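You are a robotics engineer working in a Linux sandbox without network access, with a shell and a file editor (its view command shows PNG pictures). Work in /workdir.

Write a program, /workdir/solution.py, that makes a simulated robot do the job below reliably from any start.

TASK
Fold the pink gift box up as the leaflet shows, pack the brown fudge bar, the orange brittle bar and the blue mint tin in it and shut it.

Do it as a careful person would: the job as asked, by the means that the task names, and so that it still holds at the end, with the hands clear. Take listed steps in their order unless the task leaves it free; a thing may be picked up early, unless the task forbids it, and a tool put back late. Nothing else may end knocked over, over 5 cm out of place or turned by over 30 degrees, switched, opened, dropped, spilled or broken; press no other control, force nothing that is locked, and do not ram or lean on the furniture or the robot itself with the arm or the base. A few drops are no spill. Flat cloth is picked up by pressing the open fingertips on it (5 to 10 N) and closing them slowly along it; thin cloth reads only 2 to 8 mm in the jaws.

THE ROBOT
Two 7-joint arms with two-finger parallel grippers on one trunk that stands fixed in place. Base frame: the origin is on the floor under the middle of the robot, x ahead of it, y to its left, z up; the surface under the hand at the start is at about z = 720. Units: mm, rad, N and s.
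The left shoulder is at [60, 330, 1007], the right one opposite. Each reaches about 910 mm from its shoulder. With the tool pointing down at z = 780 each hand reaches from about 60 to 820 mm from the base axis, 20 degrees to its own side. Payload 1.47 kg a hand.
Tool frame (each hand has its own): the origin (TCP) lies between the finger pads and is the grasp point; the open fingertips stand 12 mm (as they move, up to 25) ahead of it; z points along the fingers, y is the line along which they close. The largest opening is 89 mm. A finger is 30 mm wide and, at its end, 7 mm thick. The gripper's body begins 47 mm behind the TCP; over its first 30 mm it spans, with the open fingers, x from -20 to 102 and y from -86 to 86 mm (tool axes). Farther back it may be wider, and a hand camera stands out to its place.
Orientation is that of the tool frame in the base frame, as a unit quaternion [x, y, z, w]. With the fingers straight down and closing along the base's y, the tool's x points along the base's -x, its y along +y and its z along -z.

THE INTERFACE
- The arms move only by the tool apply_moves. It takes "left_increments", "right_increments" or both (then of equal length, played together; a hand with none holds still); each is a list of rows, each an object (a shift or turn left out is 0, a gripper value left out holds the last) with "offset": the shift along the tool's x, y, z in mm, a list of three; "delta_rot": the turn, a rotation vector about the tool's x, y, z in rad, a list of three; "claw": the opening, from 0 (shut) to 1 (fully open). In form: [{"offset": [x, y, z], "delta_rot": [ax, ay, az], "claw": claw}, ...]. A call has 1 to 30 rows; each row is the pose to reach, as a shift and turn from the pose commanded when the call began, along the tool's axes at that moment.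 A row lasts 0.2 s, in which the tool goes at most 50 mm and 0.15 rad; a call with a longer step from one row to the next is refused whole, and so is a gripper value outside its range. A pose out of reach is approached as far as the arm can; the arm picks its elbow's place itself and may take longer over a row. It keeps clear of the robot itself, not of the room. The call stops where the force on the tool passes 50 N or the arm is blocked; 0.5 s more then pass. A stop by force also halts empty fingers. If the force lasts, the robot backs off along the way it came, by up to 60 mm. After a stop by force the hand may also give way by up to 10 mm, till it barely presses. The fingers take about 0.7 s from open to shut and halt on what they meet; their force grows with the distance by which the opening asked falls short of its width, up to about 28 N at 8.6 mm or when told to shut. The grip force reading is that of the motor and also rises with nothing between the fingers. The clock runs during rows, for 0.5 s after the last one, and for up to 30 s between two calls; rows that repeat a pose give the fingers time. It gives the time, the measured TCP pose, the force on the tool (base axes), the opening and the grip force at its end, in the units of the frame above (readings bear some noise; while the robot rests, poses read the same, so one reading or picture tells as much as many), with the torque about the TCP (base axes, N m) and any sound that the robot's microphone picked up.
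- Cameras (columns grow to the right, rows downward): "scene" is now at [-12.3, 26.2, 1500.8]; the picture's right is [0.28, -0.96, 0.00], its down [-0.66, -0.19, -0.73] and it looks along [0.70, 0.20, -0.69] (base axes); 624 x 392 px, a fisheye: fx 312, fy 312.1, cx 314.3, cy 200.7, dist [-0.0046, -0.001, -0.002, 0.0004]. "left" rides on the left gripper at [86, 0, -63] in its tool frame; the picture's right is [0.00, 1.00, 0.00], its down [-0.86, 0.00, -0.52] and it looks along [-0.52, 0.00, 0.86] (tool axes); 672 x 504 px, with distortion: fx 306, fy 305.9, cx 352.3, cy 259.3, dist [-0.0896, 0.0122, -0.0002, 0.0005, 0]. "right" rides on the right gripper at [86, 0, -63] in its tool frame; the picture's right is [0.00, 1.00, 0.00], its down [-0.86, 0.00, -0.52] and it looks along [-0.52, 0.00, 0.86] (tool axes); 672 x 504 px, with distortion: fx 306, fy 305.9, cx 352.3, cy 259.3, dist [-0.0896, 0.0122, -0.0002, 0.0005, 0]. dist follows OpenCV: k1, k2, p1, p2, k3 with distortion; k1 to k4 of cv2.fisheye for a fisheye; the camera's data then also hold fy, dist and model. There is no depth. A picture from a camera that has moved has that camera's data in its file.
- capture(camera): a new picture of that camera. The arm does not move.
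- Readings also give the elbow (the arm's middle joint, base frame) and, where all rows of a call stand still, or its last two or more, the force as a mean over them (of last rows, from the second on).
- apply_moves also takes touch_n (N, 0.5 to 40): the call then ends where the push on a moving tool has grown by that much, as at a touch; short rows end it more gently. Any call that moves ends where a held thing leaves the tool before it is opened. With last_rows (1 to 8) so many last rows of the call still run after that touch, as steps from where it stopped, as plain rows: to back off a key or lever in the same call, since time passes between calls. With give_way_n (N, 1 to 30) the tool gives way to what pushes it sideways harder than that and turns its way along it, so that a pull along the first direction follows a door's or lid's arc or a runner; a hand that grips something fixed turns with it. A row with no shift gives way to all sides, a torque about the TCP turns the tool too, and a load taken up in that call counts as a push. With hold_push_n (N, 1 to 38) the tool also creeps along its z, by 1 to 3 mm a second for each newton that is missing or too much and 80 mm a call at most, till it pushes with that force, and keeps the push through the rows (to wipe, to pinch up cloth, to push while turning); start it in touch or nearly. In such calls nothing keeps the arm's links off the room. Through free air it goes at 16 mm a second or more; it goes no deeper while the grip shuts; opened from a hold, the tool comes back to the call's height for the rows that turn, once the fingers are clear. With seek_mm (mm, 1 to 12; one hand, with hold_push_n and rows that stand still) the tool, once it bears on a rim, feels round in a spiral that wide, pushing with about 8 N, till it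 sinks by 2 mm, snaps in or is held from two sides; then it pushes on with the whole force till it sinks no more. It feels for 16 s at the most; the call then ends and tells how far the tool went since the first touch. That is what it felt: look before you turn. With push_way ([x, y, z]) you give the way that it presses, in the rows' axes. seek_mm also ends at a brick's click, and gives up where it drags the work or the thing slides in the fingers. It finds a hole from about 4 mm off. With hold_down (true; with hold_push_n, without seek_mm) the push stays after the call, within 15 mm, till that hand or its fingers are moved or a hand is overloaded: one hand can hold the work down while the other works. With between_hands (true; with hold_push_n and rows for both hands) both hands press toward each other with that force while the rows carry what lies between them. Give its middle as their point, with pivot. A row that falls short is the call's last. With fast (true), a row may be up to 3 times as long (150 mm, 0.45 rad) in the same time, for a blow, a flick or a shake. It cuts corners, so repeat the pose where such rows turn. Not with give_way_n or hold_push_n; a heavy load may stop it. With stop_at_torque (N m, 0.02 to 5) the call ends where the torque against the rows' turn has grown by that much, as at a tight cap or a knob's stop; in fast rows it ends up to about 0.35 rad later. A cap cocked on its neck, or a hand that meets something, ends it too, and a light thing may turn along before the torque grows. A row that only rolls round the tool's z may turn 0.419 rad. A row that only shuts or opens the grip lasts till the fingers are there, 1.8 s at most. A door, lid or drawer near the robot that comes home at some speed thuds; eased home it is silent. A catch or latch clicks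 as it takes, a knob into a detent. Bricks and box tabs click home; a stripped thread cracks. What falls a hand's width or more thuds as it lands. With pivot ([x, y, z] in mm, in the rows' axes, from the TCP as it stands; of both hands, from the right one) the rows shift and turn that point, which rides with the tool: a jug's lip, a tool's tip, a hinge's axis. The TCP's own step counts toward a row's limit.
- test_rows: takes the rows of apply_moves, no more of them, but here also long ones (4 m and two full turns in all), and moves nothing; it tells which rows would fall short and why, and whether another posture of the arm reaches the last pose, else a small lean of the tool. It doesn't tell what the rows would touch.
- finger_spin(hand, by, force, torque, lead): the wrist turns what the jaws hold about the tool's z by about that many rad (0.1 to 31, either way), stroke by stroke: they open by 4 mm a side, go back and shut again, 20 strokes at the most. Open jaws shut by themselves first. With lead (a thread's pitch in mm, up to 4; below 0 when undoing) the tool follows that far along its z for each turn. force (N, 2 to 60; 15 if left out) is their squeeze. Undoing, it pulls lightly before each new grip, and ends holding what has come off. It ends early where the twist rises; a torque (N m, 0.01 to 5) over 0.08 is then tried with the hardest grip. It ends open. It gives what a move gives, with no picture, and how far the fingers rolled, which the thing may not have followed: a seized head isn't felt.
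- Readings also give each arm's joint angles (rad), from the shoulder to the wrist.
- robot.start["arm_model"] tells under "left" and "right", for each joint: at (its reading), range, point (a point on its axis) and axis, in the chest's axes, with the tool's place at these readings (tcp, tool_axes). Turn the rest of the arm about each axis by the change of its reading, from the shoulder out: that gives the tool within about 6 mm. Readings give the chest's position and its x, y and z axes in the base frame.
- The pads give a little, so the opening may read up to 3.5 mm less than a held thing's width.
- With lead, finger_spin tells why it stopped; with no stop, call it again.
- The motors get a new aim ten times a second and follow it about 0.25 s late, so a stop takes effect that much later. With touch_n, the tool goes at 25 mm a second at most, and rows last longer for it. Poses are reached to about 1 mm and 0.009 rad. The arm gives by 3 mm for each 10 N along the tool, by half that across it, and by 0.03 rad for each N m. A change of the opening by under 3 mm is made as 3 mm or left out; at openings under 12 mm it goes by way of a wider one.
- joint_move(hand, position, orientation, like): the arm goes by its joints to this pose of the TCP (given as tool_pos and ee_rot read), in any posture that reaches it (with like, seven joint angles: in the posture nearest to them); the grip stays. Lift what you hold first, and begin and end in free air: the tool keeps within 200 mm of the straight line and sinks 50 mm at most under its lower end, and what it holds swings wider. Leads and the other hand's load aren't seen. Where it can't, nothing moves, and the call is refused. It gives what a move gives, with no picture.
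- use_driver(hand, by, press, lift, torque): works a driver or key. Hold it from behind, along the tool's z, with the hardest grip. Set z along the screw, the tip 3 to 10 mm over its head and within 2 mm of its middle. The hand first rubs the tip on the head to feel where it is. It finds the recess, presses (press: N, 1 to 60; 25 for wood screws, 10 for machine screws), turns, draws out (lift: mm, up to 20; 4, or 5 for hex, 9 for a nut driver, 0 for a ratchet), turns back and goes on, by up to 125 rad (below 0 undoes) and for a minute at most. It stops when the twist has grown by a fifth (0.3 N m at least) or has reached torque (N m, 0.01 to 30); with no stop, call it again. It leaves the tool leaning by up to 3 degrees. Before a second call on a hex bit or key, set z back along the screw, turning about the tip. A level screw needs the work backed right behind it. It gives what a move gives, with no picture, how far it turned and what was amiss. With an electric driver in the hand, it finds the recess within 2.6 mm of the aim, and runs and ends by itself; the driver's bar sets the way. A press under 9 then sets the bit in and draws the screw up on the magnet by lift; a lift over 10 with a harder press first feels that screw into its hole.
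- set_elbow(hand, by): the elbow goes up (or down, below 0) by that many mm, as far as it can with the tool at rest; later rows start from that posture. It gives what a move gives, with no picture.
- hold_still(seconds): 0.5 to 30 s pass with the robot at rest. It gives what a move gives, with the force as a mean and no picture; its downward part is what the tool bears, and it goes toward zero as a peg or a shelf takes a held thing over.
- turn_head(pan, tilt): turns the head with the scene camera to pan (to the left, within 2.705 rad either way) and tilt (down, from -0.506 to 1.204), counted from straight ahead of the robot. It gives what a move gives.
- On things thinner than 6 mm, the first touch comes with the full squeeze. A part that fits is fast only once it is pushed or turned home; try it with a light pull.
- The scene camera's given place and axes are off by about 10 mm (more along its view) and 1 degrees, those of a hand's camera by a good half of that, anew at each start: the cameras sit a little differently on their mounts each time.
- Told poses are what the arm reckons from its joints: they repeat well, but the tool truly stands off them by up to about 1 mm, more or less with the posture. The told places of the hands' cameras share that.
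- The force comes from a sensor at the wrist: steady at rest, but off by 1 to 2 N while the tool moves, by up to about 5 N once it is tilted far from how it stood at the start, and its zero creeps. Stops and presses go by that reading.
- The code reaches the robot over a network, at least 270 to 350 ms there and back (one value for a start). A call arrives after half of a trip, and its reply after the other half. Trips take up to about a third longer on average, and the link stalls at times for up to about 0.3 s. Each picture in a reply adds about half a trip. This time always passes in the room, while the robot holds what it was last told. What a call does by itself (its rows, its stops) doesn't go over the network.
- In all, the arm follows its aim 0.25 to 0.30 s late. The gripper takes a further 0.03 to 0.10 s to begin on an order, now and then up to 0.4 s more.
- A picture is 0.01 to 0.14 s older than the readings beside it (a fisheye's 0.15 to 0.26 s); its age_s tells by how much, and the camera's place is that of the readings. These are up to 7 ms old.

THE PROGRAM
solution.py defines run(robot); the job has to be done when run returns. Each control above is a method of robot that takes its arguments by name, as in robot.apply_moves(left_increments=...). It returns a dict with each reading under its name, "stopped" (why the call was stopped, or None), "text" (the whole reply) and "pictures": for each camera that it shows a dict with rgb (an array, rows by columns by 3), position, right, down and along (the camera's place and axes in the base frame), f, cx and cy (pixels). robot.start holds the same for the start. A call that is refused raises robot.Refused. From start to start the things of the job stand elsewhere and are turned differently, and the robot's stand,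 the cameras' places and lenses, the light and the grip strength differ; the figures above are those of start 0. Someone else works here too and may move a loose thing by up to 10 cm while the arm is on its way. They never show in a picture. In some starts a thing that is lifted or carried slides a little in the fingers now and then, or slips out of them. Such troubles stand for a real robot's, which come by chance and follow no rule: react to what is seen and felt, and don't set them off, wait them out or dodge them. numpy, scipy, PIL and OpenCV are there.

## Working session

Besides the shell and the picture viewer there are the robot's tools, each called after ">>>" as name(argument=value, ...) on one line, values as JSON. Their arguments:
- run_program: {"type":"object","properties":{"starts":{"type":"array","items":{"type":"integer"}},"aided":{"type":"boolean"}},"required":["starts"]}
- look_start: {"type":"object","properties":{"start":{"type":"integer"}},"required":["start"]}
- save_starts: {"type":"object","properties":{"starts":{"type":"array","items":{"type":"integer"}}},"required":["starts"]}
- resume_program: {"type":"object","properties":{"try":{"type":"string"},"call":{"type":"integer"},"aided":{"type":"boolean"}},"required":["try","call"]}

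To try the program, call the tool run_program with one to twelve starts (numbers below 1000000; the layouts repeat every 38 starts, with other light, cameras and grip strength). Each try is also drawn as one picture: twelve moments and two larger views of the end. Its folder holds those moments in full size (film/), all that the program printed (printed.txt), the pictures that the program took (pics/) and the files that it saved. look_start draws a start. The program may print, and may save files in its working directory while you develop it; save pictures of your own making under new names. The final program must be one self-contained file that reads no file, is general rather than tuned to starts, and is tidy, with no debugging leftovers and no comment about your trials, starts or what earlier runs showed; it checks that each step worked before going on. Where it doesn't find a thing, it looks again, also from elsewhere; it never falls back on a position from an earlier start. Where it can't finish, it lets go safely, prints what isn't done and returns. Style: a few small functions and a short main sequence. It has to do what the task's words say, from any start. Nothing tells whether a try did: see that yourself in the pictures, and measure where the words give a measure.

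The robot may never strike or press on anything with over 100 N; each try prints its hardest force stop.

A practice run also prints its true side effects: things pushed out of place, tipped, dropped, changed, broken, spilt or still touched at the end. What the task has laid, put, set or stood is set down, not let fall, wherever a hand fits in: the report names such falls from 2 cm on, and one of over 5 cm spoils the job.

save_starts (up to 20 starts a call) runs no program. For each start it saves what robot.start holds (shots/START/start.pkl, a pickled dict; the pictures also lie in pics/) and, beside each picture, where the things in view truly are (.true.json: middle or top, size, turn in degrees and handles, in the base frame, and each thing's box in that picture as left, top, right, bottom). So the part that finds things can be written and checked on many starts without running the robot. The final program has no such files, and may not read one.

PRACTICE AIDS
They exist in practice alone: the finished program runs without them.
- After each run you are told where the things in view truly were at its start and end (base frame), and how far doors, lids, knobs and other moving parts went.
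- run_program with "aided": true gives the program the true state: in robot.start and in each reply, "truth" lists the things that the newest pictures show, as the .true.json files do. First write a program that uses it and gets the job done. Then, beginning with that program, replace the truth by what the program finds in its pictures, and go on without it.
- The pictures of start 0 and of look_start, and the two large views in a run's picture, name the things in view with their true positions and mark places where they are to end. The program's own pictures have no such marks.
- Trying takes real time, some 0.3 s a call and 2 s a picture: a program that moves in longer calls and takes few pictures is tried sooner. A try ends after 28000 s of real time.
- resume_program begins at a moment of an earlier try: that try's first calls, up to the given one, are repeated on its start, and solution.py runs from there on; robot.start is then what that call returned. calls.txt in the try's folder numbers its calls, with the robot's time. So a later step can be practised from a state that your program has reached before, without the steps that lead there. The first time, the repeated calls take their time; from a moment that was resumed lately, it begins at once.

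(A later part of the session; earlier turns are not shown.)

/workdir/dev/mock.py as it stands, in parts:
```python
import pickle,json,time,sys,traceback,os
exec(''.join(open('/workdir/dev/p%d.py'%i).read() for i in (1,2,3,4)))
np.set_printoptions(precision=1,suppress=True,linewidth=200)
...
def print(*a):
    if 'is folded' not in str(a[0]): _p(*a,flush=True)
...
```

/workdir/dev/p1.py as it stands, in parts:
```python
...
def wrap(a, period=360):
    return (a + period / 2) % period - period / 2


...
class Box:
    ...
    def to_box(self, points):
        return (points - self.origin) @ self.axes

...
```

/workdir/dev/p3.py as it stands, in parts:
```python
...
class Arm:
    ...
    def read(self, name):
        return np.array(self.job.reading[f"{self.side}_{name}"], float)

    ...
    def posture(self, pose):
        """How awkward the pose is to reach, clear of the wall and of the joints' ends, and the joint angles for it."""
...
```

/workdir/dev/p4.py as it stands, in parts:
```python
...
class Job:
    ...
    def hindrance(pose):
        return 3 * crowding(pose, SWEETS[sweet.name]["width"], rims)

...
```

```bash
cd /workdir && cat > /tmp/a.py <<'E'
import sys
src=open('/workdir/dev/mock.py').read().replace("exec(''.join(open('/workdir/dev/p%d.py'%i).read() for i in (1,2,3,4)))","""exec(''.join(open('/workdir/dev/p%d.py'%i).read() for i in (1,2,3,4)).replace("        return effort + hind","        if goal[2]>721 and sweet.name[0]==NAME: print(arm.side,lean,'%.1f %.1f'%(effort,hindrance(poses[0])),rolls,job.box.to_box(sweet.middle),wrap(sweet.yaw-job.box.yaw),np.array([arm.posture(p)[0] for p in poses]),np.array(arm.posture(poses[0])[1]))\\n        return effort + hind"))""")
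NAME=sys.argv.pop(1)
exec(src)
E
cp /tmp/a.py dev/mockplan.py; python3 dev/mockplan.py b 0; sleep 200; cat /tmp/mockall.txt
```

```text
left 0 4.1 0.0 [-90.   19.7 129.4] [210. 100.   0.] -150.0 [0. 0. 0.] [ 1.   0.5  0.   2.   0.   0.6 -1.6]
left 20 3.7 0.0 [ 90.  109.7 129.4] [210. 100.   0.] -150.0 [0. 0. 0.] [ 1.2  0.5  0.   2.  -0.5  0.7  2.1]
left -20 3.1 0.0 [-90.   19.7 129.4] [210. 100.   0.] -150.0 [0. 0. 0.] [ 1.2  0.5  0.   2.  -0.5  0.7 -1. ]
left 35 6.3 0.0 [ 90.  109.7 129.4] [210. 100.   0.] -150.0 [0. 0. 0.] [ 1.3  0.6  0.   1.9 -0.8  0.9  2.4]
right 0 -0.0 1.4 [-8.9 22.9 54.7] [210. 100.   0.] -150.0 [0. 0. 0.] [0.7 0.1 0.  2.7 0.  0.3 0.2]
right 20 0.4 0.0 [-8.9 22.9 54.7] [210. 100.   0.] -150.0 [0.3 0.  0. ] [ 0.8  0.1 -0.3  2.6 -2.4 -0.1  2.4]
right -20 3.0 0.0 [171.1 112.9  54.7] [210. 100.   0.] -150.0 [0.3 0.  0. ] [ 0.8  0.1 -0.3  2.6 -2.4 -0.1 -0.8]
right 35 2.2 0.0 [171.1 112.9  54.7] [210. 100.   0.] -150.0 [0.9 0.  0. ] [ 0.1  0.5  0.6  2.1 -0.2  1.2 -2.8]
left 0 4.1 0.0 [-90.   19.7 129.4] [210. 100.   0.] -150.0 [0. 0. 0.] [ 1.   0.5  0.   2.   0.   0.6 -1.6]
left 20 3.7 0.0 [ 90.  109.7 129.4] [210. 100.   0.] -150.0 [0. 0. 0.] [ 1.2  0.5  0.   2.  -0.5  0.7  2.1]
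left -20 3.1 0.0 [-90.   19.7 129.4] [210. 100.   0.] -150.0 [0. 0. 0.] [ 1.2  0.5  0.   2.  -0.5  0.7 -1. ]
left 35 6.3 0.0 [ 90.  109.7 129.4] [210. 100.   0.] -150.0 [0. 0. 0.] [ 1.3  0.6  0.   1.9 -0.8  0.9  2.4]
right 0 -0.0 1.4 [-8.9 22.9 54.7] [210. 100.   0.] -150.0 [0. 0. 0.] [0.7 0.1 0.  2.7 0.  0.3 0.2]
right 20 0.4 0.0 [-8.9 22.9 54.7] [210. 100.   0.] -150.0 [0.3 0.  0. ] [ 0.8  0.1 -0.3  2.6 -2.4 -0.1  2.4]
right -20 3.0 0.0 [171.1 112.9  54.7] [210. 100.   0.] -150.0 [0.3 0.  0. ] [ 0.8  0.1 -0.3  2.6 -2.4 -0.1 -0.8]
right 35 2.2 0.0 [171.1 112.9  54.7] [210. 100.   0.] -150.0 [0.9 0.  0. ] [ 0.1  0.5  0.6  2.1 -0.2  1.2 -2.8]
   sink 57 to 763 ['carry', 'carry', 'bring']
0 578,-157,162 -> 530,-20,-180 r:f0>310,20 r:b0>320,-120 rS18(-0.3) rD154(-0.1) l:f0 r:b20 r:m20 t=957 pics=98
      fold_ears arms 13 sweep_ears/drive/move:r
      fold_front arms 8 fold/roll_front/drive/drive/move:l
      pack_sweets lim -55 pack_next/carry/carry/bring/hover/rise/move:r
   sink 57 to 763 ['carry', 'carry', 'bring']
0 578,-157,162 -> 530,-20,-180 r:f0>310,20 r:b0>320,-120 rS18(-0.3) rD154(-0.1) l:f0 r:b20 r:m20 t=957 pics=98
      pack_sweets lim -55 pack_next/carry/carry/bring/hover/rise/move:r
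3 604,-110,132 -> 530,-20,-180 l:f0>340,100 r:m20>830,-290 rS48(-0.2) rD157(-0.1) l:f0 r:b0 r:m20 t=952 pics=98
   sink 98 to 722 ['carry', 'carry', 'bring']
4 653,-289,169 -> 530,-20,-180 l:f0>380,150 r:b0>330,-110 rS11(-0.2) rD170(-0.2) rD131(-0.0) l:f0 r:b20 r:m20 t=979 pics=101
      pack_sweets lim -261 pack_next/carry/carry/bring/hover/rise/move:r
11 546,-45,-70 -> 536,12,0 r:b0>430,-260 rS50(0.0) rS20(-0.2) rD170(0.3) l:f0 r:b0 r:m-20 t=949 pics=98
      pack_sweets wall 8 pack_next/carry/carry/pick_up/hover:r
13 606,-169,168 -> 531,-23,-180 l:f0>380,140 l:b20>460,230 r:m20>810,-310 rS12(-0.4) rD170(-0.1) l:f0 l:b0 r:m20 t=984 pics=101
   sink 100 to 719 ['carry', 'carry', 'bring']
14 628,-44,-10 -> 530,20,0 l:f0>330,110 rS10(-0.2) lD134(-0.0) l:f20 r:b0 r:m20 t=922 pics=95
      pack_sweets lim -255 pack_next/carry/carry/bring/hover/rise/move:l
   SHORT ['carry', 'bring', 'hover', 'rise']
   sink 200 to 620 ['carry', 'carry', 'bring']
15 565,-152,175 -> 533,-20,175 r:f0>330,-90 rD135(-0.0) r:f20 r:b0 r:m0 t=934 pics=92
      pack_sweets wall -235 pack_next/carry/carry/bring/hover:r
      pack_sweets lim -3069 pack_next/carry/carry/bring/hover/rise/move:r
24 647,259,26 -> 520,80,5 l:f0>340,300 r:b0>650,-110 lS-21(-0.4) lD170(-0.2) lD65(-0.1) l:f20 r:b-20 l:m35 t=969 pics=101
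      pack_sweets lim -5 pack_next/carry/carry/pick_up/glide/drive/move:l
31 539,-9,-31 -> 520,0,0 r:b0>340,-130 rS31(-0.0) lD79(-0.0) r:f0 r:b0 r:m35 t=905 pics=95
   sink 49 to 771 ['carry', 'carry', 'bring']
32 626,-96,-176 -> 527,-20,-176 r:f0>330,-120 rD125(-0.0) r:f20 r:b0 r:m20 t=908 pics=92
      pack_sweets lim -67 pack_next/carry/carry/bring/hover/rise/move:r
24 647,259,26 -> 520,80,5 l:f0>340,300 r:b0>650,-110 lS-21(-0.4) lD170(-0.2) lD65(-0.1) l:f20 r:b-20 l:m35 t=969 pics=101
33 532,-515,-37 -> 487,-99,173 r:f0>310,-550 r:b0>710,-200 r:m20>830,-330 rS-50(-0.3) rD170(-0.4) rS-50(-0.4) rS-50(-0.5) rD170(-0.2) rD51(-0.1) r:f-20 r:b0 r:m20 t=1113 pics=113
```

```bash
cd /workdir && ls dev && wc -l dev/p?.py && cat dev/build.sh && cat dev/p1.py
```

```text
base.py
build.sh
cam.py
dbg.py
ed.py
film.py
fp.py
layouts.pkl
mock.py
mockall.sh
mockplan.py
mont.py
o.py
off.py
p1.py
p2.py
p3.py
p4.py
res.py
stats.py
t1.py
t_shut.py
tv1.py
tv2.py
tv3.py
x.py
  148 dev/p1.py
  348 dev/p2.py
  276 dev/p3.py
  694 dev/p4.py
 1466 total
# build.sh [truth|vision|final] [extra file]
cd /workdir; cat dev/p1.py dev/p2.py dev/p3.py dev/p4.py > solution.py
if [ "$1" != final ]; then cat dev/dbg.py >> solution.py; [ "$1" = truth ] && echo "USE_TRUTH = True" >> solution.py || echo "USE_TRUTH = False" >> solution.py; [ -n "$2" ] && cat $2 >> solution.py; fi
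python3 -m pyflakes solution.py 2>/dev/null | head; python3 -m py_compile solution.py; wc -l solution.py
"""Fold the gift box from its flat blank, pack the sweets in it and shut it.

Lengths are in mm and angles in degrees. Box axes: origin under the middle of the base,
y toward the lid, x toward the side nearest the robot, z up.
"""
from collections import namedtuple
from contextlib import contextmanager
from itertools import chain, product

import cv2
import numpy as np
from scipy.ndimage import map_coordinates
from scipy.signal import fftconvolve
from scipy.spatial import KDTree
from scipy.spatial.transform import Rotation

TABLE_Z = 720.0
CARD = 3.0
UP = np.array([0.0, 0.0, 1.0])


class Failed(Exception):
    """A step did not work."""


# ---------------------------------------------------------------- geometry

def sin(a):
    return np.sin(np.radians(a))


def cos(a):
    return np.cos(np.radians(a))


def unit(v):
    return v / np.linalg.norm(v, axis=-1, keepdims=True)


def heading(a):
    return np.array([cos(a), sin(a), 0.0])


def azimuth(v):
    return np.degrees(np.arctan2(v[1], v[0]))


def wrap(a, period=360):
    return (a + period / 2) % period - period / 2


def turn(axis, a):
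    k = np.cross(np.eye(3), axis)
    return np.eye(3) + sin(a) * k + (1 - cos(a)) * k @ k


# ---------------------------------------------------------------- the box

def panel(parent, hinge, out, *rows):
    """A panel from rows of (distance from its hinge, from, to), the last two across the panel."""
    hinge = np.array([*hinge, CARD / 2])
    along = heading(out)
    across = np.abs(heading(out + 90))
    corners = np.array([hinge + d * along + w * across for d, *ends in rows for w in ends])
    corners = corners[np.argsort(azimuth((corners - corners.mean(0)).T))]
    normals = unit(np.cross(np.roll(corners, -1, 0) - corners, UP))
    return dict(parent=parent, hinge=hinge, out=out, length=rows[-1][0], corners=corners, normals=normals)


def blank_panels():
    """All panels of the flat blank, each after the one that it hangs on; faces and creases are pink, cut edges not."""
    panels = {
        "base": panel(None, (0, -56.6), 90, (0, -81.5, 81.5), (113.2, -81.5, 81.5)),
        "front": panel("base", (0, -56.6), 270, (0, -82, 82), (39, -82, 82)),
        "top": panel("front", (0, -95.6), 270, (0, -79.5, 79.5), (6.8, -79.5, 79.5)),
        "inner": panel("top", (0, -102.4), 270, (0, -79, 79), (37.2, -76.5, 76.5)),
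        "back": panel("base", (0, 56.7), 90, (0, -82, 82), (39, -82, 82)),
        "lid": panel("back", (0, 95.7), 90, (0, -78.5, 78.5), (102.9, -78.5, 78.5)),
        "flap": panel("lid", (0, 198.6), 90, (0, -72, 72), (30.4, -61, 61)),
    }
    for side, s in (("near", 1), ("far", -1)):
        out = 90 - 90 * s
        ear = (0, 85 * s, 119 * s), (29, 85 * s, 119 * s)
        panels[side + " side"] = panel("base", (81.5 * s, 0), out, (0, -54, 54), (39.5, -54, 54))
        panels[side + " wing"] = panel(
            "lid", (77 * s, 0), out, (0, 102, 191.5), (10, 105, 188), (22, 117, 183.6), (31.7, 136.5, 180))
        panels[side + " tab"] = panel("inner", (0, -139.5), 270, (0, 30 * s, 61 * s), (2.5, 30 * s, 61 * s))
        panels[side + " front ear"] = panel(
            side + " side", (0, -53.2), 270, *ear, (50, 85 * s, 109.5 * s))
        panels[side + " back ear"] = panel(
            side + " side", (0, 53.2), 90, *ear, (45.8, 85 * s, 109.5 * s))
    for name, p in panels.items():
        creases = [p["out"] + 180] + [q["out"] for q in panels.values() if q["parent"] == name and q["length"] > CARD]
        p["pink"] = np.r_[True, True, [max(normal @ heading(a) for a in creases) > 0.999 for normal in p["normals"]]]
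    return panels


PANELS = blank_panels()


class Box:
    """Where the box lies and how far each panel is folded."""

    def __init__(self, x, y, yaw, angles=()):
        self.origin = np.array([x, y, TABLE_Z])
        self.yaw = yaw
        self.angles = {**dict.fromkeys(PANELS, 0.0), **dict(angles)}
        self.mirror = 1 if cos(yaw) < 0 else -1
        self.axes = turn(UP, yaw) * [self.mirror, 1, 1]

    def changed(self, shift=(0, 0, 0), angles=()):
        return Box(*np.add([*self.origin[:2], self.yaw], shift), {**self.angles, **dict(angles)})

    def to_base(self, points):
        return self.origin + np.asarray(points, float) @ self.axes.T

    def to_box(self, points):
        return (points - self.origin) @ self.axes

    def placements(self):
        """For each panel, the rotation and shift that take it from the flat blank to the base frame."""
        placed = {None: (self.axes, self.origin)}
        for name, p in PANELS.items():
            rot, shift = placed[p["parent"]]
            fold = turn(heading(p["out"] - 90), self.angles[name]) if self.angles[name] else np.eye(3)
            placed[name] = rot @ fold, shift + rot @ (p["hinge"] - fold @ p["hinge"])
        del placed[None]
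        return placed

    def outlines(self):
        return [PANELS[name]["corners"] @ rot.T + shift for name, (rot, shift) in self.placements().items()]

    def faces_seen(self, eye, rays):
        """For each ray the index of the panel whose pink face it meets first, else -1."""
        nearest = np.full(len(rays), np.inf)
        seen = np.full(len(rays), -1)
        for index, (name, (rot, shift)) in enumerate(self.placements().items()):
            p = PANELS[name]
            normals = np.vstack([UP, -UP, p["normals"]])
            room = np.r_[CARD, 0, (p["normals"] * p["corners"]).sum(1)] - normals @ rot.T @ (eye - shift)
            rate = rays @ rot @ normals.T + 1e-12
            enter = np.where(rate < 0, room / rate, -np.inf)
            leave = np.where(rate > 0, room / rate, np.inf).min(1)
            hit = enter.max(1) < np.minimum(leave, nearest)
            nearest[hit] = enter.max(1)[hit]
            seen[hit] = np.where(p["pink"][enter.argmax(1)], index, -1)[hit]
        return seen
```

```bash
cd /workdir && cat dev/p2.py
```

```text
# ---------------------------------------------------------------- pictures

MOUNT_DOUBT = {"scene": [10, 10, 10, 1, 1, 1], "left": [5, 5, 5, 0.5, 0.5, 0.5], "right": [5, 5, 5, 0.5, 0.5, 0.5]}


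def grid(middle, half, cell, z):
    """A square of points on a level plane; rows run along x, columns along y."""
    steps = np.arange(-half, half + cell / 2, cell)
    x, y = np.meshgrid(middle[0] + steps, middle[1] + steps, indexing="ij")
    return np.dstack([x, y, np.full_like(x, z)])


CELL = 5.0
AREA = grid((600, -50), 750, CELL, TABLE_Z)[50:-50]


def blur(image, sigma):
    return cv2.GaussianBlur(np.float32(image), (0, 0), sigma)


def ramp(value, low, high):
    return np.clip((value - low) / (high - low), 0, 1)


def peak(image):
    return np.unravel_index(np.argmax(image), image.shape)


def sample(image, pixels):
    return map_coordinates(image, [pixels[..., 1], pixels[..., 0]], order=1, mode="nearest")


def colour_match(rgb, colour):
    """From 0 to 1, how well pixels (with the table as white) have that colour."""
    r, g, b = np.moveaxis(rgb, -1, 0)
    warm = (r - b) / (r + b + 0.05)
    if colour == "pink":
        return ramp(np.minimum(r - g, r - g + 3 * (b - g)) / (r + g + 0.1), 0.02, 0.11)
    if colour == "orange":
        return ramp(warm, 0.2, 0.45) * ramp((g - b) / (r + 0.05), 0.12, 0.25)
    if colour == "brown":
        return ramp(warm, 0.04, 0.16) * ramp(g - b, -0.02, 0.005) * ramp(r - b, 0.42, 0.3) * ramp(b, 0.75, 0.5)
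    return ramp(-warm, 0.1, 0.35) * ramp((b - g) / (b + g + 0.05), 0.08, 0.16)


class View:
    """One picture, its colours set against the table's, with its camera's place and lens."""

    def __init__(self, camera, picture, mount, white=None):
        self.camera, self.picture = camera, picture
        self.set_mount(mount)
        self.rgb = blur(picture["rgb"], 0.7)
        self.white = self.table_colour() if white is None else white
        self.rgb /= self.white
        self.pink = colour_match(self.rgb, "pink")
        self.dark = cv2.morphologyEx(np.uint8((self.rgb.max(2) < 0.3) & (self.pink < 0.5)), cv2.MORPH_OPEN, np.ones((9, 9)))

    def table_colour(self):
        table = self.colours_at(grid((560, -60), 280, 10.0, TABLE_Z)).reshape(-1, 3)
        return np.median(table[table[:, 1] >= 0.6 * np.percentile(table[:, 1], 98)], 0) + 1e-3

    def set_mount(self, mount):
        """Correct the told place of the camera by a shift and a turn in its own axes."""
        u, _, v = np.linalg.svd([self.picture[k] for k in ("right", "down", "along")])
        self.mount = mount
        self.eye = self.picture["position"] + mount[:3] @ u @ v
        self.axes = Rotation.from_rotvec(mount[3:], degrees=True).as_matrix() @ u @ v

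    def project(self, points):
        p, d = self.picture, self.picture["dist"]
        x, y, z = np.moveaxis((points - self.eye) @ self.axes.T, -1, 0)
        r = np.hypot(x, y) + 1e-9
        if p["model"] == "fisheye":
            t = np.arctan2(r, z)
            k = t / r * (1 + d[0] * t**2 + d[1] * t**4 + d[2] * t**6 + d[3] * t**8)
            x, y = x * k, y * k
        else:
            x, y, r = (v / np.maximum(z, r / 3) for v in (x, y, r))
            k = 1 + d[0] * r**2 + d[1] * r**4 + d[4] * r**6 + 2 * (d[2] * y + d[3] * x)
            x, y = x * k + d[3] * r**2, y * k + d[2] * r**2
        return np.stack([x * p["f"] + p["cx"], y * p["fy"] + p["cy"]], -1)

    def colours_at(self, points):
        return cv2.remap(self.rgb, np.float32(self.project(points)), None, cv2.INTER_LINEAR)


# ---------------------------------------------------------------- finding the box

def rim_samples():
    """Points along the rims of all panels: the panel's index, the point and the way out of the panel."""
    samples = []
    for index, p in enumerate(PANELS.values()):
        for a, b, normal in zip(p["corners"], np.roll(p["corners"], -1, 0), p["normals"]):
            count = int(np.linalg.norm(b - a) / 4)
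            samples += [(index, a + (b - a) * i / count, normal) for i in range(1, count)]
    return [np.array(column) for column in zip(*samples)]


RIMS = rim_samples()


def place_points(box, index, flat):
    rots, shifts = map(np.array, zip(*box.placements().values()))
    return np.einsum("nij,nj->ni", rots[index], flat) + shifts[index]


def pink_borders(view, box, names):
    """Where pink should end in the view: panel index, flat point, pixel, way out in the picture, mm a pixel."""
    chosen = np.array([name in names for name in PANELS])[RIMS[0]]
    index, flat, out = (column[chosen] for column in RIMS)
    rots, shifts = (np.array(column)[index] for column in zip(*box.placements().values()))
    points, out = np.einsum("nij,nj->ni", rots, flat) + shifts, np.einsum("nij,nj->ni", rots, out)
    face = np.sign(((view.eye - points) * rots[:, :, 2]).sum(1, keepdims=True)) * CARD / 2
    points, flat = points + face * rots[:, :, 2], flat + face * UP
    rays, along = points - view.eye, np.cross(out, rots[:, :, 2])
    size = np.linalg.norm(rays, axis=1) / view.picture["f"]
    aside = unit(np.cross(rays, along)) * size[:, None]
    aside *= np.sign((aside * out).sum(1, keepdims=True))
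    pixels = view.project(points)
    way = unit(view.project(points + along) - pixels + 1e-9)[:, ::-1] * [1, -1]
    way *= np.sign((way * (view.project(points + aside) - pixels)).sum(1, keepdims=True))
    inside, outside = np.split(box.faces_seen(view.eye, np.vstack([rays - 2.5 * aside, rays + 2 * aside])), 2)
    shown = (inside == index) & (outside < 0) & ((pixels > 5) & (pixels < np.array(view.pink.shape[::-1]) - 6)).all(1)
    return [column[shown] for column in (index, flat, pixels, way, size)]


def border_offsets(view, pixels, way, reach):
    """How many pixels away pink really ends, and whether it does so within reach."""
    steps = np.arange(-np.ceil(reach.max(initial=0)) - 2, np.ceil(reach.max(initial=0)) + 2.1, 0.5)
    profile = sample(view.pink, pixels[:, None] + steps[:, None] * way[:, None])
    fall = profile[:, :-6] - profile[:, 6:]
    steps = steps[3:-3]
    best = np.argmax(fall * (1 - 0.5 * (steps / reach[:, None]) ** 2), 1)
    height = fall[np.arange(len(best)), best]
    weight = np.maximum(fall - 0.6 * height[:, None], 0) * (np.abs(steps - steps[best, None]) < 2.1) + 1e-9
    return weight @ steps / weight.sum(1), height > 0.35


def fit_step(views, box, names, hinges, reach, calibrate):
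    """One robust least-squares step for the box's pose, some hinges and, if asked, the cameras' mounts."""
    own = 3 + len(hinges)
    cameras = sorted({view.camera for view in views}) if calibrate else []
    mounts = np.ravel([next(v.mount for v in views if v.camera == c) for c in cameras])
    doubt = np.r_[np.full(own, 3.0), np.ravel([MOUNT_DOUBT[c] for c in cameras])]
    rows, misses = [np.diag(1 / doubt)], [np.r_[np.zeros(own), -mounts] / doubt]

    def moved(step):
        return box.changed(step[:3], {name: box.angles[name] + d for name, d in zip(hinges, step[3:])})

    nudged = [moved(0.01 * step) for step in np.eye(own)]
    for view in views:
        index, flat, pixels, way, size = pink_borders(view, box, names)
        within = np.maximum(reach / size, 2)
        offset, found = border_offsets(view, pixels, way, within)
        slope = np.zeros((len(index), len(doubt)))
        for k, other in enumerate(nudged):
            slope[:, k] = ((view.project(place_points(other, index, flat)) - pixels) * way).sum(1) / 0.01
        if calibrate:
            mount, points = view.mount, place_points(box, index, flat)
            for k, step in enumerate(np.eye(6), own + 6 * cameras.index(view.camera)):
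                view.set_mount(mount + 0.01 * step)
                slope[:, k] = ((view.project(points) - pixels) * way).sum(1) / 0.01
            view.set_mount(mount)
        weight = found / np.hypot(within, 3 * offset)
        rows.append(slope * weight[:, None])
        misses.append(offset * weight)
    step = np.linalg.lstsq(np.vstack(rows), np.concatenate(misses), rcond=None)[0]
    for view in views if calibrate else []:
        view.set_mount(view.mount + step[own:].reshape(-1, 6)[cameras.index(view.camera)])
    return moved(step)


def fit_box(views, box, names, hinges=(), reaches=(12, 8, 5, 3, 2), calibrate=False):
    for reach in reaches:
        box = fit_step(views, box, names, hinges, reach, calibrate)
    return box


def support(view, box, names):
    """From 0 to 1, how clearly each expected border of these panels shows; those behind a dark finger are left out."""
    _, _, pixels, way, _ = pink_borders(view, box, names)
    sides = np.array([pixels - 2.5 * way, pixels + 2 * way])
    pink, light = sample(view.pink, sides), np.log(sample(view.rgb[..., 1], sides) + 0.05)
    clear = np.maximum(pink[0] - pink[1], pink[0] * ramp(abs(light[0] - light[1]), 0.15, 0.4))
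    return clear[sample(view.dark, sides).max(0) == 0]


def silhouette(view, box):
    mask = np.zeros(view.pink.shape, np.uint8)
    pixels = np.int32(8 * view.project(place_points(box, *RIMS[:2])))
    for index in range(len(PANELS)):
        cv2.fillPoly(mask, [pixels[RIMS[0] == index]], 1, shift=3)
    return mask > view.dark


def agreement(views, box, names):
    """How much of the views speaks for the box: pink within its outline, and the borders of these panels."""
    score = 0
    for view in views:
        size = np.linalg.norm(view.eye - box.origin) / view.picture["f"]
        score += (view.pink[silhouette(view, box)] - 0.5).sum() * size / 25 + (support(view, box, names) - 0.45).sum() / size
    return score


def footprint(box, eye=None):
    """The box's outline on the table's grid, round its origin, from above or as seen from eye."""
    mask = np.zeros((121, 121), np.uint8)
    for corners in box.outlines():
        if eye is not None:
            corners = eye + (corners - eye) * (TABLE_Z - eye[2]) / (corners[:, 2:] - eye[2])
        cv2.fillConvexPoly(mask, np.int32(np.round((corners - box.origin)[:, 1::-1] / CELL + 60)), 1)
    return mask


def search_box(view, box, yaws):
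    """The rough pose, anywhere on the table, at which the box's outline best covers the pink."""
    pink = colour_match(view.colours_at(AREA), "pink")
    poses = []
    for yaw in yaws:
        mask = footprint(box.changed((0, 0, yaw - box.yaw)), view.eye)
        pattern = 2.0 * mask - cv2.dilate(mask, np.ones((9, 9)))
        score = cv2.filter2D(pink, -1, pattern, borderType=cv2.BORDER_CONSTANT) / mask.sum()
        poses.append((score.max(), *AREA[peak(score)][:2], yaw))
    return Box(*max(poses)[1:], box.angles)


def hanging_on(names):
    """These panels and all that they carry."""
    group = set(names)
    for name, p in PANELS.items():
        if p["parent"] in group:
            group.add(name)
    return group


def is_shown(views, box):
    return np.concatenate([support(view, box, PANELS) for view in views] + [np.zeros(20)]).mean() > 0.4


def read_folds(views, box, folds):
    """The box as the views show it, after work on folds, each of which should take some hinges to given angles."""
    def scan(box, fold):
        wanted, before = np.array([*fold.values()]), [box.angles[name] for name in fold]
        stages = *np.outer(np.linspace(1.08, 0, 28), wanted), *np.linspace(before, wanted, 15)
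        return max((box.changed(angles=zip(fold, stage)) for stage in stages),
                   key=lambda other: agreement(views, other, hanging_on(fold)))

    hinges = [name for fold in folds for name in fold]
    still = set(PANELS) - hanging_on(hinges)
    sides = [name for name in ("near side", "far side") if name in still and box.angles[name]]
    for fold in folds:
        box = scan(fit_box(views, box, still, sides), fold)
    return fit_box(views, box, PANELS, hinges + sides)


# ---------------------------------------------------------------- finding the table and the sweets

TABLE_WIDTH = 800
TABLE_DEPTH = 700
SWEET_HEIGHT = 16
Sweet = namedtuple("Sweet", "name middle yaw")
SWEETS = {
    "fudge bar": dict(colour="brown", length=85, width=38, grip=36.3),
    "brittle bar": dict(colour="orange", length=85, width=38, grip=36.3),
    "mint tin": dict(colour="blue", length=52, width=52, grip=49),
}


def match_outline(image, outline, yaws, prior=1.0):
    """The score, cell and yaw at which an outline (complex numbers, in cells) lies best on the image's edges."""
    dx, dy = np.gradient(np.atleast_3d(image), axis=(0, 1))
    edges = ((dx + 1j * dy) ** 2).mean(2)
    edges = np.complex64(edges / (np.abs(edges) + 0.025**2))
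    half = int(np.abs(outline).max()) + 2
    best = []
    for yaw in yaws:
        line = outline * np.exp(1j * np.radians(yaw)) + (half + 0.5) * (1 + 1j)
        way = 1j * np.diff(line)
        pattern = np.zeros((2 * half + 1,) * 2, np.complex64)
        np.add.at(pattern, (np.int32(line.real[1:]), np.int32(line.imag[1:])), way.conj() / way / len(way))
        score = fftconvolve(edges, pattern[::-1, ::-1], "same").real * prior
        best.append((score.max(), peak(score), yaw))
    return max(best)


def polyline(*corners):
    return np.concatenate([np.linspace(a, b, int(abs(b - a)), endpoint=False) for a, b in zip(corners, corners[1:])])


class Table:
    """The table top, found by its near left corner, and the cloth that lies on it."""

    def __init__(self, view):
        rgb = view.colours_at(AREA)
        spread = rgb.max(2) - rgb.min(2)
        plain = (rgb.min(2) > 0.55) & (spread < 0.1) | (colour_match(rgb, "pink") > 0.5) & (rgb.min(2) > 0.5)
        plain = cv2.morphologyEx(np.uint8(plain), cv2.MORPH_OPEN, np.ones((5, 5)))
        corner = polyline(600 / CELL, 0, -600j / CELL) - (300 - 300j) / CELL
        _, _, yaw = match_outline(blur(plain, 2.5), corner, range(-60, 61, 4))
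        self.score, cell, self.yaw = match_outline(blur(plain, 1.0) / 5, corner, np.arange(yaw - 4, yaw + 4.1))
        self.corner = AREA[cell] + turn(UP, self.yaw) @ [-300, 300, 0]
        teal = (rgb[..., 1] > 1.6 * rgb[..., 0] + 0.05) & (rgb[..., 2] < 1.25 * rgb[..., 1]) & (self.room(AREA) > 0)
        self.cloth = KDTree(AREA[cv2.medianBlur(np.uint8(teal), 5) > 0])

    def to_table(self, points):
        return (points - self.corner) @ turn(UP, self.yaw)

    def to_wall(self, points):
        return TABLE_WIDTH + self.to_table(points)[..., 1]

    def room(self, points):
        """How far the points lie inside the table's edges."""
        local = self.to_table(points)
        return np.min([local[..., 0], TABLE_DEPTH - local[..., 0], -local[..., 1], self.to_wall(points)], 0)

    def free(self, points):
        """How far the points lie from the table's edges and from the cloth."""
        return np.minimum(self.room(points), self.cloth.query(points)[0] - 15)


def spot_sweet(views, name, table):
    """Where on the table a blob best has the sweet's colour and size."""
    spots = []
    for view in views:
        match = colour_match(view.colours_at(AREA + SWEET_HEIGHT / 2 * UP), SWEETS[name]["colour"])
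        match *= table.room(AREA) > 10
        score = blur(match, 16 / CELL) - blur(match, 50 / CELL)
        spots.append(cv2.dilate(score, np.ones((3, 3))))
    score = np.mean(spots, 0) + np.max(spots, 0)
    return AREA[peak(score)]


def fit_sweet(view, name, near):
    """The score, middle and yaw of the sweet's top face, close to a rough place."""
    length, width = SWEETS[name]["length"], SWEETS[name]["width"]
    points = grid(near, 80, 1.0, near[2] + SWEET_HEIGHT)
    if length == width:
        outline, yaws = width / 2 * np.exp(1j * np.linspace(0, 2 * np.pi, 160)), [0]
    else:
        c = (length + 1j * width - 2 - 2j) / 2
        outline, yaws = polyline(c, -c.conjugate(), -c, c.conjugate(), c), range(0, 180, 3)
    rgb = view.colours_at(points)
    prior = ramp(np.linalg.norm((points - near)[..., :2], axis=2), 70, 20)
    prior *= ramp(blur(colour_match(rgb, SWEETS[name]["colour"]), 12), 0.02, 0.2)
    score, cell, yaw = match_outline(blur(rgb, 0.8), outline, yaws, prior)
    return score, Sweet(name, points[cell] - SWEET_HEIGHT * UP, yaw)
```

```bash
cd /workdir && cat dev/p3.py
```

```text
# ---------------------------------------------------------------- the arms

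Pose = namedtuple("Pose", "position axes width", defaults=[None])
OPEN = 89.0
FINGER = 15.0
PARKING = 400, 270, 160
HAND_CORNERS = np.array([[-20, 80, -50], [-20, -80, -50], [20, 80, -50], [20, -80, -50], [105, 25, -60], [105, -25, -60]])


def tip_length(width):
    """How far the fingertips stand ahead of the TCP."""
    return np.sqrt(55**2 - (width / 2 - 8.9) ** 2) - 29.9


def pointing(camera, lean=0, toward=0):
    """Tool axes with the fingers down, the camera on one side and the wrist leaning toward another."""
    return turn(heading(toward + 90), lean) @ turn(UP, camera) * [1, -1, -1]


def finger_pose(box, tip, axes, at=(0, 0), width=0):
    """The pose that puts the fingertips' point with tool x, y = at on tip; tip and axes are in box axes."""
    position = box.to_base(tip - axes @ [*at, tip_length(width)])
    return Pose(position, box.axes @ axes * [1, box.mirror, 1], width)


def shifted(pose, shift):
    return pose._replace(position=pose.position + shift)


def lifted(pose, height):
    """The pose with the fingertips at least that high over the table."""
    return shifted(pose, max(0, TABLE_Z + tip_length(0) + height - pose.position[2]) * UP)


def rotation_between(a, b):
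    return Rotation.from_matrix(a.axes.T @ b.axes).as_rotvec()


def subdivide(poses, step):
    for a, b in zip(poses, poses[1:]):
        shift, spin = b.position - a.position, rotation_between(a, b)
        count = int(np.ceil(max(1, np.linalg.norm(shift) / step, np.linalg.norm(spin) / 0.13)))
        for t in np.arange(1, count + 1) / count:
            yield Pose(a.position + t * shift, a.axes @ Rotation.from_rotvec(t * spin).as_matrix(), b.width)


def arm_shape(model, joints):
    """The tool's pose and each joint's point and axis, from the chest."""
    rot, shift, points, axes = np.eye(3), np.zeros(3), [], []
    bends = Rotation.from_rotvec(model["axis"] * (joints - model["at"])[:, None]).as_matrix()
    for point, axis, bend in zip(model["point"], model["axis"], bends):
        points.append(rot @ point + shift)
        axes.append(rot @ axis)
        rot, shift = rot @ bend, shift + rot @ (point - bend @ point)
    return Pose(rot @ model["tcp"] + shift, rot @ model["tool_axes"].T), np.array(points), np.array(axes)


def solve_arm(model, pose, swing):
    """Joint angles with the elbow up and the third joint at swing that reach a pose given from the chest, or None."""
    wrist = pose.position - 250 * pose.axes[:, 2] - model["point"][0]
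    sense, bearing = model["axis"][0][2], azimuth(wrist)
    roll = wrap(bearing - azimuth(pose.axes[:, 0]))
    joints = np.array([np.radians(sense * bearing) - swing, 0.4, swing, 1.9, 0, 1.0, np.radians(sense * roll)])
    for _ in range(30 if np.linalg.norm(wrist) < 725 else 0):
        tool, points, axes = arm_shape(model, joints)
        miss = np.r_[(pose.position - tool.position) / 300, tool.axes @ rotation_between(tool, pose)]
        if np.linalg.norm(miss) < 0.002:
            return wrap(joints, 2 * np.pi)
        slope = np.c_[np.cross(axes, tool.position - points) / 300, axes].T * [1, 1, 0, 1, 1, 1, 1]
        joints += np.clip(np.linalg.solve(slope.T @ slope + 0.001 * np.eye(7), slope.T @ miss), -0.25, 0.25)
    return None


class Arm:
    """One arm, with the pose that it was last told to take."""

    def __init__(self, job, side):
        self.job, self.side = job, side
        self.model = {key: np.array(value) for key, value in job.reading["arm_model"][side].items()}
        self.chest = np.array(job.reading["chest position"])
        self.shoulder = self.chest + self.model["point"][0]
        self.width = OPEN
        self.settle()

    def read(self, name):
        return np.array(self.job.reading[f"{self.side}_{name}"], float)

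    def measured(self):
        return Pose(self.read("tool_pos"), Rotation.from_quat(self.read("ee_rot")).as_matrix())

    def force(self):
        return self.read("ft_force") - self.zero

    def settle(self):
        """In free air, take the readings as the aim and as no force."""
        self.aim, self.zero = self.measured(), self.read("ft_force")

    def posture(self, pose):
        """How awkward the pose is to reach, clear of the wall and of the joints' ends, and the joint angles for it."""
        best = np.inf, None
        for swing in (0, 0.3, -0.3, 0.6, -0.6):
            joints = solve_arm(self.model, shifted(pose, -self.chest), swing) if abs(swing) < best[0] else None
            if joints is not None:
                slack = np.min((joints[:, None] - self.model["range"]) * [1, -1])
                links = self.job.table.to_wall(arm_shape(self.model, joints)[1][2:] + self.chest).min() - 65
                hand = self.job.table.to_wall(pose.position + HAND_CORNERS @ pose.axes.T).min()
                cost = abs(swing) + 10 * max(0, 0.25 - slack, 0.8 - joints[3]) + max(0, 40 - min(links, hand)) / 10
                best = min(best, (cost, joints.tolist()))
        return best

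    def effort(self, poses):
        """How badly the poses suit this arm, while the other one is parked."""
        wrists = np.array([pose.position - 250 * pose.axes[:, 2] for pose in poses])[:, :2] * [1, np.sign(self.shoulder[1])]
        apart = np.linalg.norm(wrists - np.multiply(PARKING[:2], [1, -1]), axis=1).min()
        return max(self.posture(pose)[0] for pose in poses) + max(0, 250 - apart) / 20 - wrists[:, 1].mean() / 800

    def row(self, pose):
        row = {"offset": ((pose.position - self.aim.position) @ self.aim.axes).tolist(),
               "delta_rot": rotation_between(self.aim, pose).tolist()}
        if pose.width is not None and pose.width != self.width:
            self.width, row["claw"] = pose.width, float(pose.width / OPEN)
        return row

    def move(self, poses, step=40, **options):
        """Go through the poses in rows of at most step mm; returns why it stopped early, or None."""
        path, width = list(subdivide([self.aim, *poses], step)), self.width
        for first in range(0, len(path), 30):
            part = path[first:first + 30]
            reply = self.job.call("apply_moves", **{f"{self.side}_increments": [self.row(p) for p in part]}, **options)
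            stopped = reply["stopped"] or ("out of reach" if "short by" in reply["text"] else None)
            self.aim = self.measured() if stopped or "hold_push_n" in options else part[-1]._replace(width=None)
            if stopped:
                self.width = width if width == self.width else None
                return stopped
        return None

    def drive(self, poses, step=40, **options):
        """A move that has to run to its end."""
        stopped = self.move(poses, step, **options)
        if stopped:
            raise Failed(stopped)

    def glide(self, poses, step=40):
        """A move that ends in free air."""
        self.drive(poses, step)
        self.settle()

    def grip(self, width):
        self.move([self.aim._replace(width=width)] * 3)

    def rise(self, height):
        goal = lifted(self.aim, height)
        if goal.position[2] > self.aim.position[2] + 3:
            if self.move([goal]):
                self.drive([goal])
            self.settle()

    def hover(self, pose, height=None):
        """Rise, by default clear of the box, and go by the joints to that height over the pose."""
        height = height or self.job.clear_height()
        self.rise(height)
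        goal = lifted(pose, height)
        if np.allclose(goal.position, self.aim.position, atol=3) and np.allclose(goal.axes, self.aim.axes, atol=0.03):
            return
        joints = self.posture(goal)[1]
        if joints is None:
            raise Failed("out of reach")
        reply = self.job.call("joint_move", hand=self.side, position=goal.position.tolist(),
                              orientation=Rotation.from_matrix(goal.axes).as_quat().tolist(), like=joints)
        self.settle()
        if reply["stopped"]:
            raise Failed(reply["stopped"])

    def park(self, place=PARKING):
        """Wait high up on the arm's own side, looking at the table."""
        (x, y, camera), side = place, np.sign(self.shoulder[1])
        self.hover(Pose(np.array([x, y * side, 1060]), pointing(camera * side)))

    def descend(self, pose):
        """Come down to the pose through free air, slowly below the box's rim."""
        self.glide([*subdivide([self.aim, lifted(pose, 55)], 40), pose], 10)

    def lower(self, pose, slack=3):
        """Sink to the pose unless something is felt in the way; returns whether the hand got there."""
        self.move([pose], 2.5, touch_n=3)
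        return self.measured().position[2] < pose.position[2] + slack

    def touch(self, pose, beyond=6):
        """Sink till the hand bears on what is expected under it at the pose."""
        for _ in range(3):
            self.move([shifted(pose, -beyond * UP)], 2, touch_n=2)
            if self.measured().position[2] < pose.position[2] + 2:
                return
        raise Failed("something is in the hand's way")

    def push(self, poses, force, way, step=40, **options):
        """Go through the poses while pushing that way (base axes) with that force."""
        self.drive(poses, step, hold_push_n=float(np.clip(force - self.zero @ way, 1, 38)),
                   push_way=(way @ self.aim.axes).tolist(), **options)

    def press(self, pose, force, **options):
        self.descend(shifted(pose, 6 * UP))
        self.touch(pose)
        self.push([self.aim] * 3, force, -UP, **options)

    def relieve(self, force, way, free, bias=0):
        """Keep pushing and give way along the free directions till only bias is left there; returns the shift."""
        total = np.zeros(3)
        for _ in range(2):
            shift = free @ ((self.force() + bias) @ free) / 1.25
            if np.linalg.norm(shift) > 3:
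                shift *= min(1, 7 / np.linalg.norm(shift))
                self.push([shifted(self.aim, shift)] * 4, force, way, hold_down=True)
                total += shift
        return total

    @contextmanager
    def holding(self, pose, force, bias=0):
        """Pin the work down at the pose, with no sideways force on it but bias."""
        self.press(pose, force, hold_down=True)
        shift = self.relieve(force, -UP, np.eye(3, 2), bias)
        yield
        self.move([shifted(self.aim, 0.4 * force * UP - shift)], 8)


class Stroke:
    """Work of shut fingers in an upright plane of the box; a point is (out, up[, lean]) of their inner lower edge."""

    def __init__(self, arm, box, origin, out):
        self.arm, self.box, self.out = arm, box, out
        self.origin = np.array([*origin, 0.0])
        self.outward = box.axes @ heading(out)

    def pose(self, out, up, lean=0):
        tip = self.origin + out * heading(self.out) + up * UP
        return finger_pose(self.box, tip, pointing(self.out, lean, self.out), (-FINGER, 0))

    def place(self):
        tool = self.arm.measured()
        tip = self.box.to_box(tool.position + tool.axes @ [-FINGER, 0, tip_length(0)]) - self.origin
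        return np.array([tip @ heading(self.out), tip[2]])

    def drive(self, points, step):
        self.arm.drive([self.pose(*point) for point in points], step)

    def glide(self, points, step):
        self.arm.glide([self.pose(*point) for point in points], step)

    def push_in(self, points, force):
        self.arm.push([self.pose(*point) for point in points], force, -self.outward)

    def feel_table(self, out):
        self.arm.descend(self.pose(out, 6))
        self.arm.touch(self.pose(out, 0))
        self.origin[2] += self.place()[1] - 0.5

    def feel_edge(self, out, force):
        """Slide in along the table till the fingers bear on the card's edge, which is then taken to be at out."""
        self.feel_table(out + 9)
        away = unit((self.arm.aim.position - self.arm.shoulder) * [1, 1, 0])
        flex = 0.25 * force * max(0, away @ self.outward)
        self.push_in([(out + 9, -flex * min(1, i / 5)) for i in range(10)], force)
        found, up = self.place()
        if abs(found - out) > 12:
            raise Failed("the card's edge was not felt")
        self.origin += (found - out) * heading(self.out)
        self.arm.aim = self.pose(out, up - 0.55 * max(0, self.arm.force()[2]) - 0.5)

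    def pry(self, length, force, angle):
        """Raise a flat panel of that length by friction on its edge, so that it stays a little off the table."""
        self.feel_edge(length, force)
        begin = np.degrees(np.arcsin(max(0, self.place()[1]) / length))
        self.push_in([(length * cos(a), length * sin(a)) for a in np.linspace(begin, angle, 12)], force)
        self.glide([(length + 14, self.place()[1] - 6), (length + 14, 3)], 8)
```

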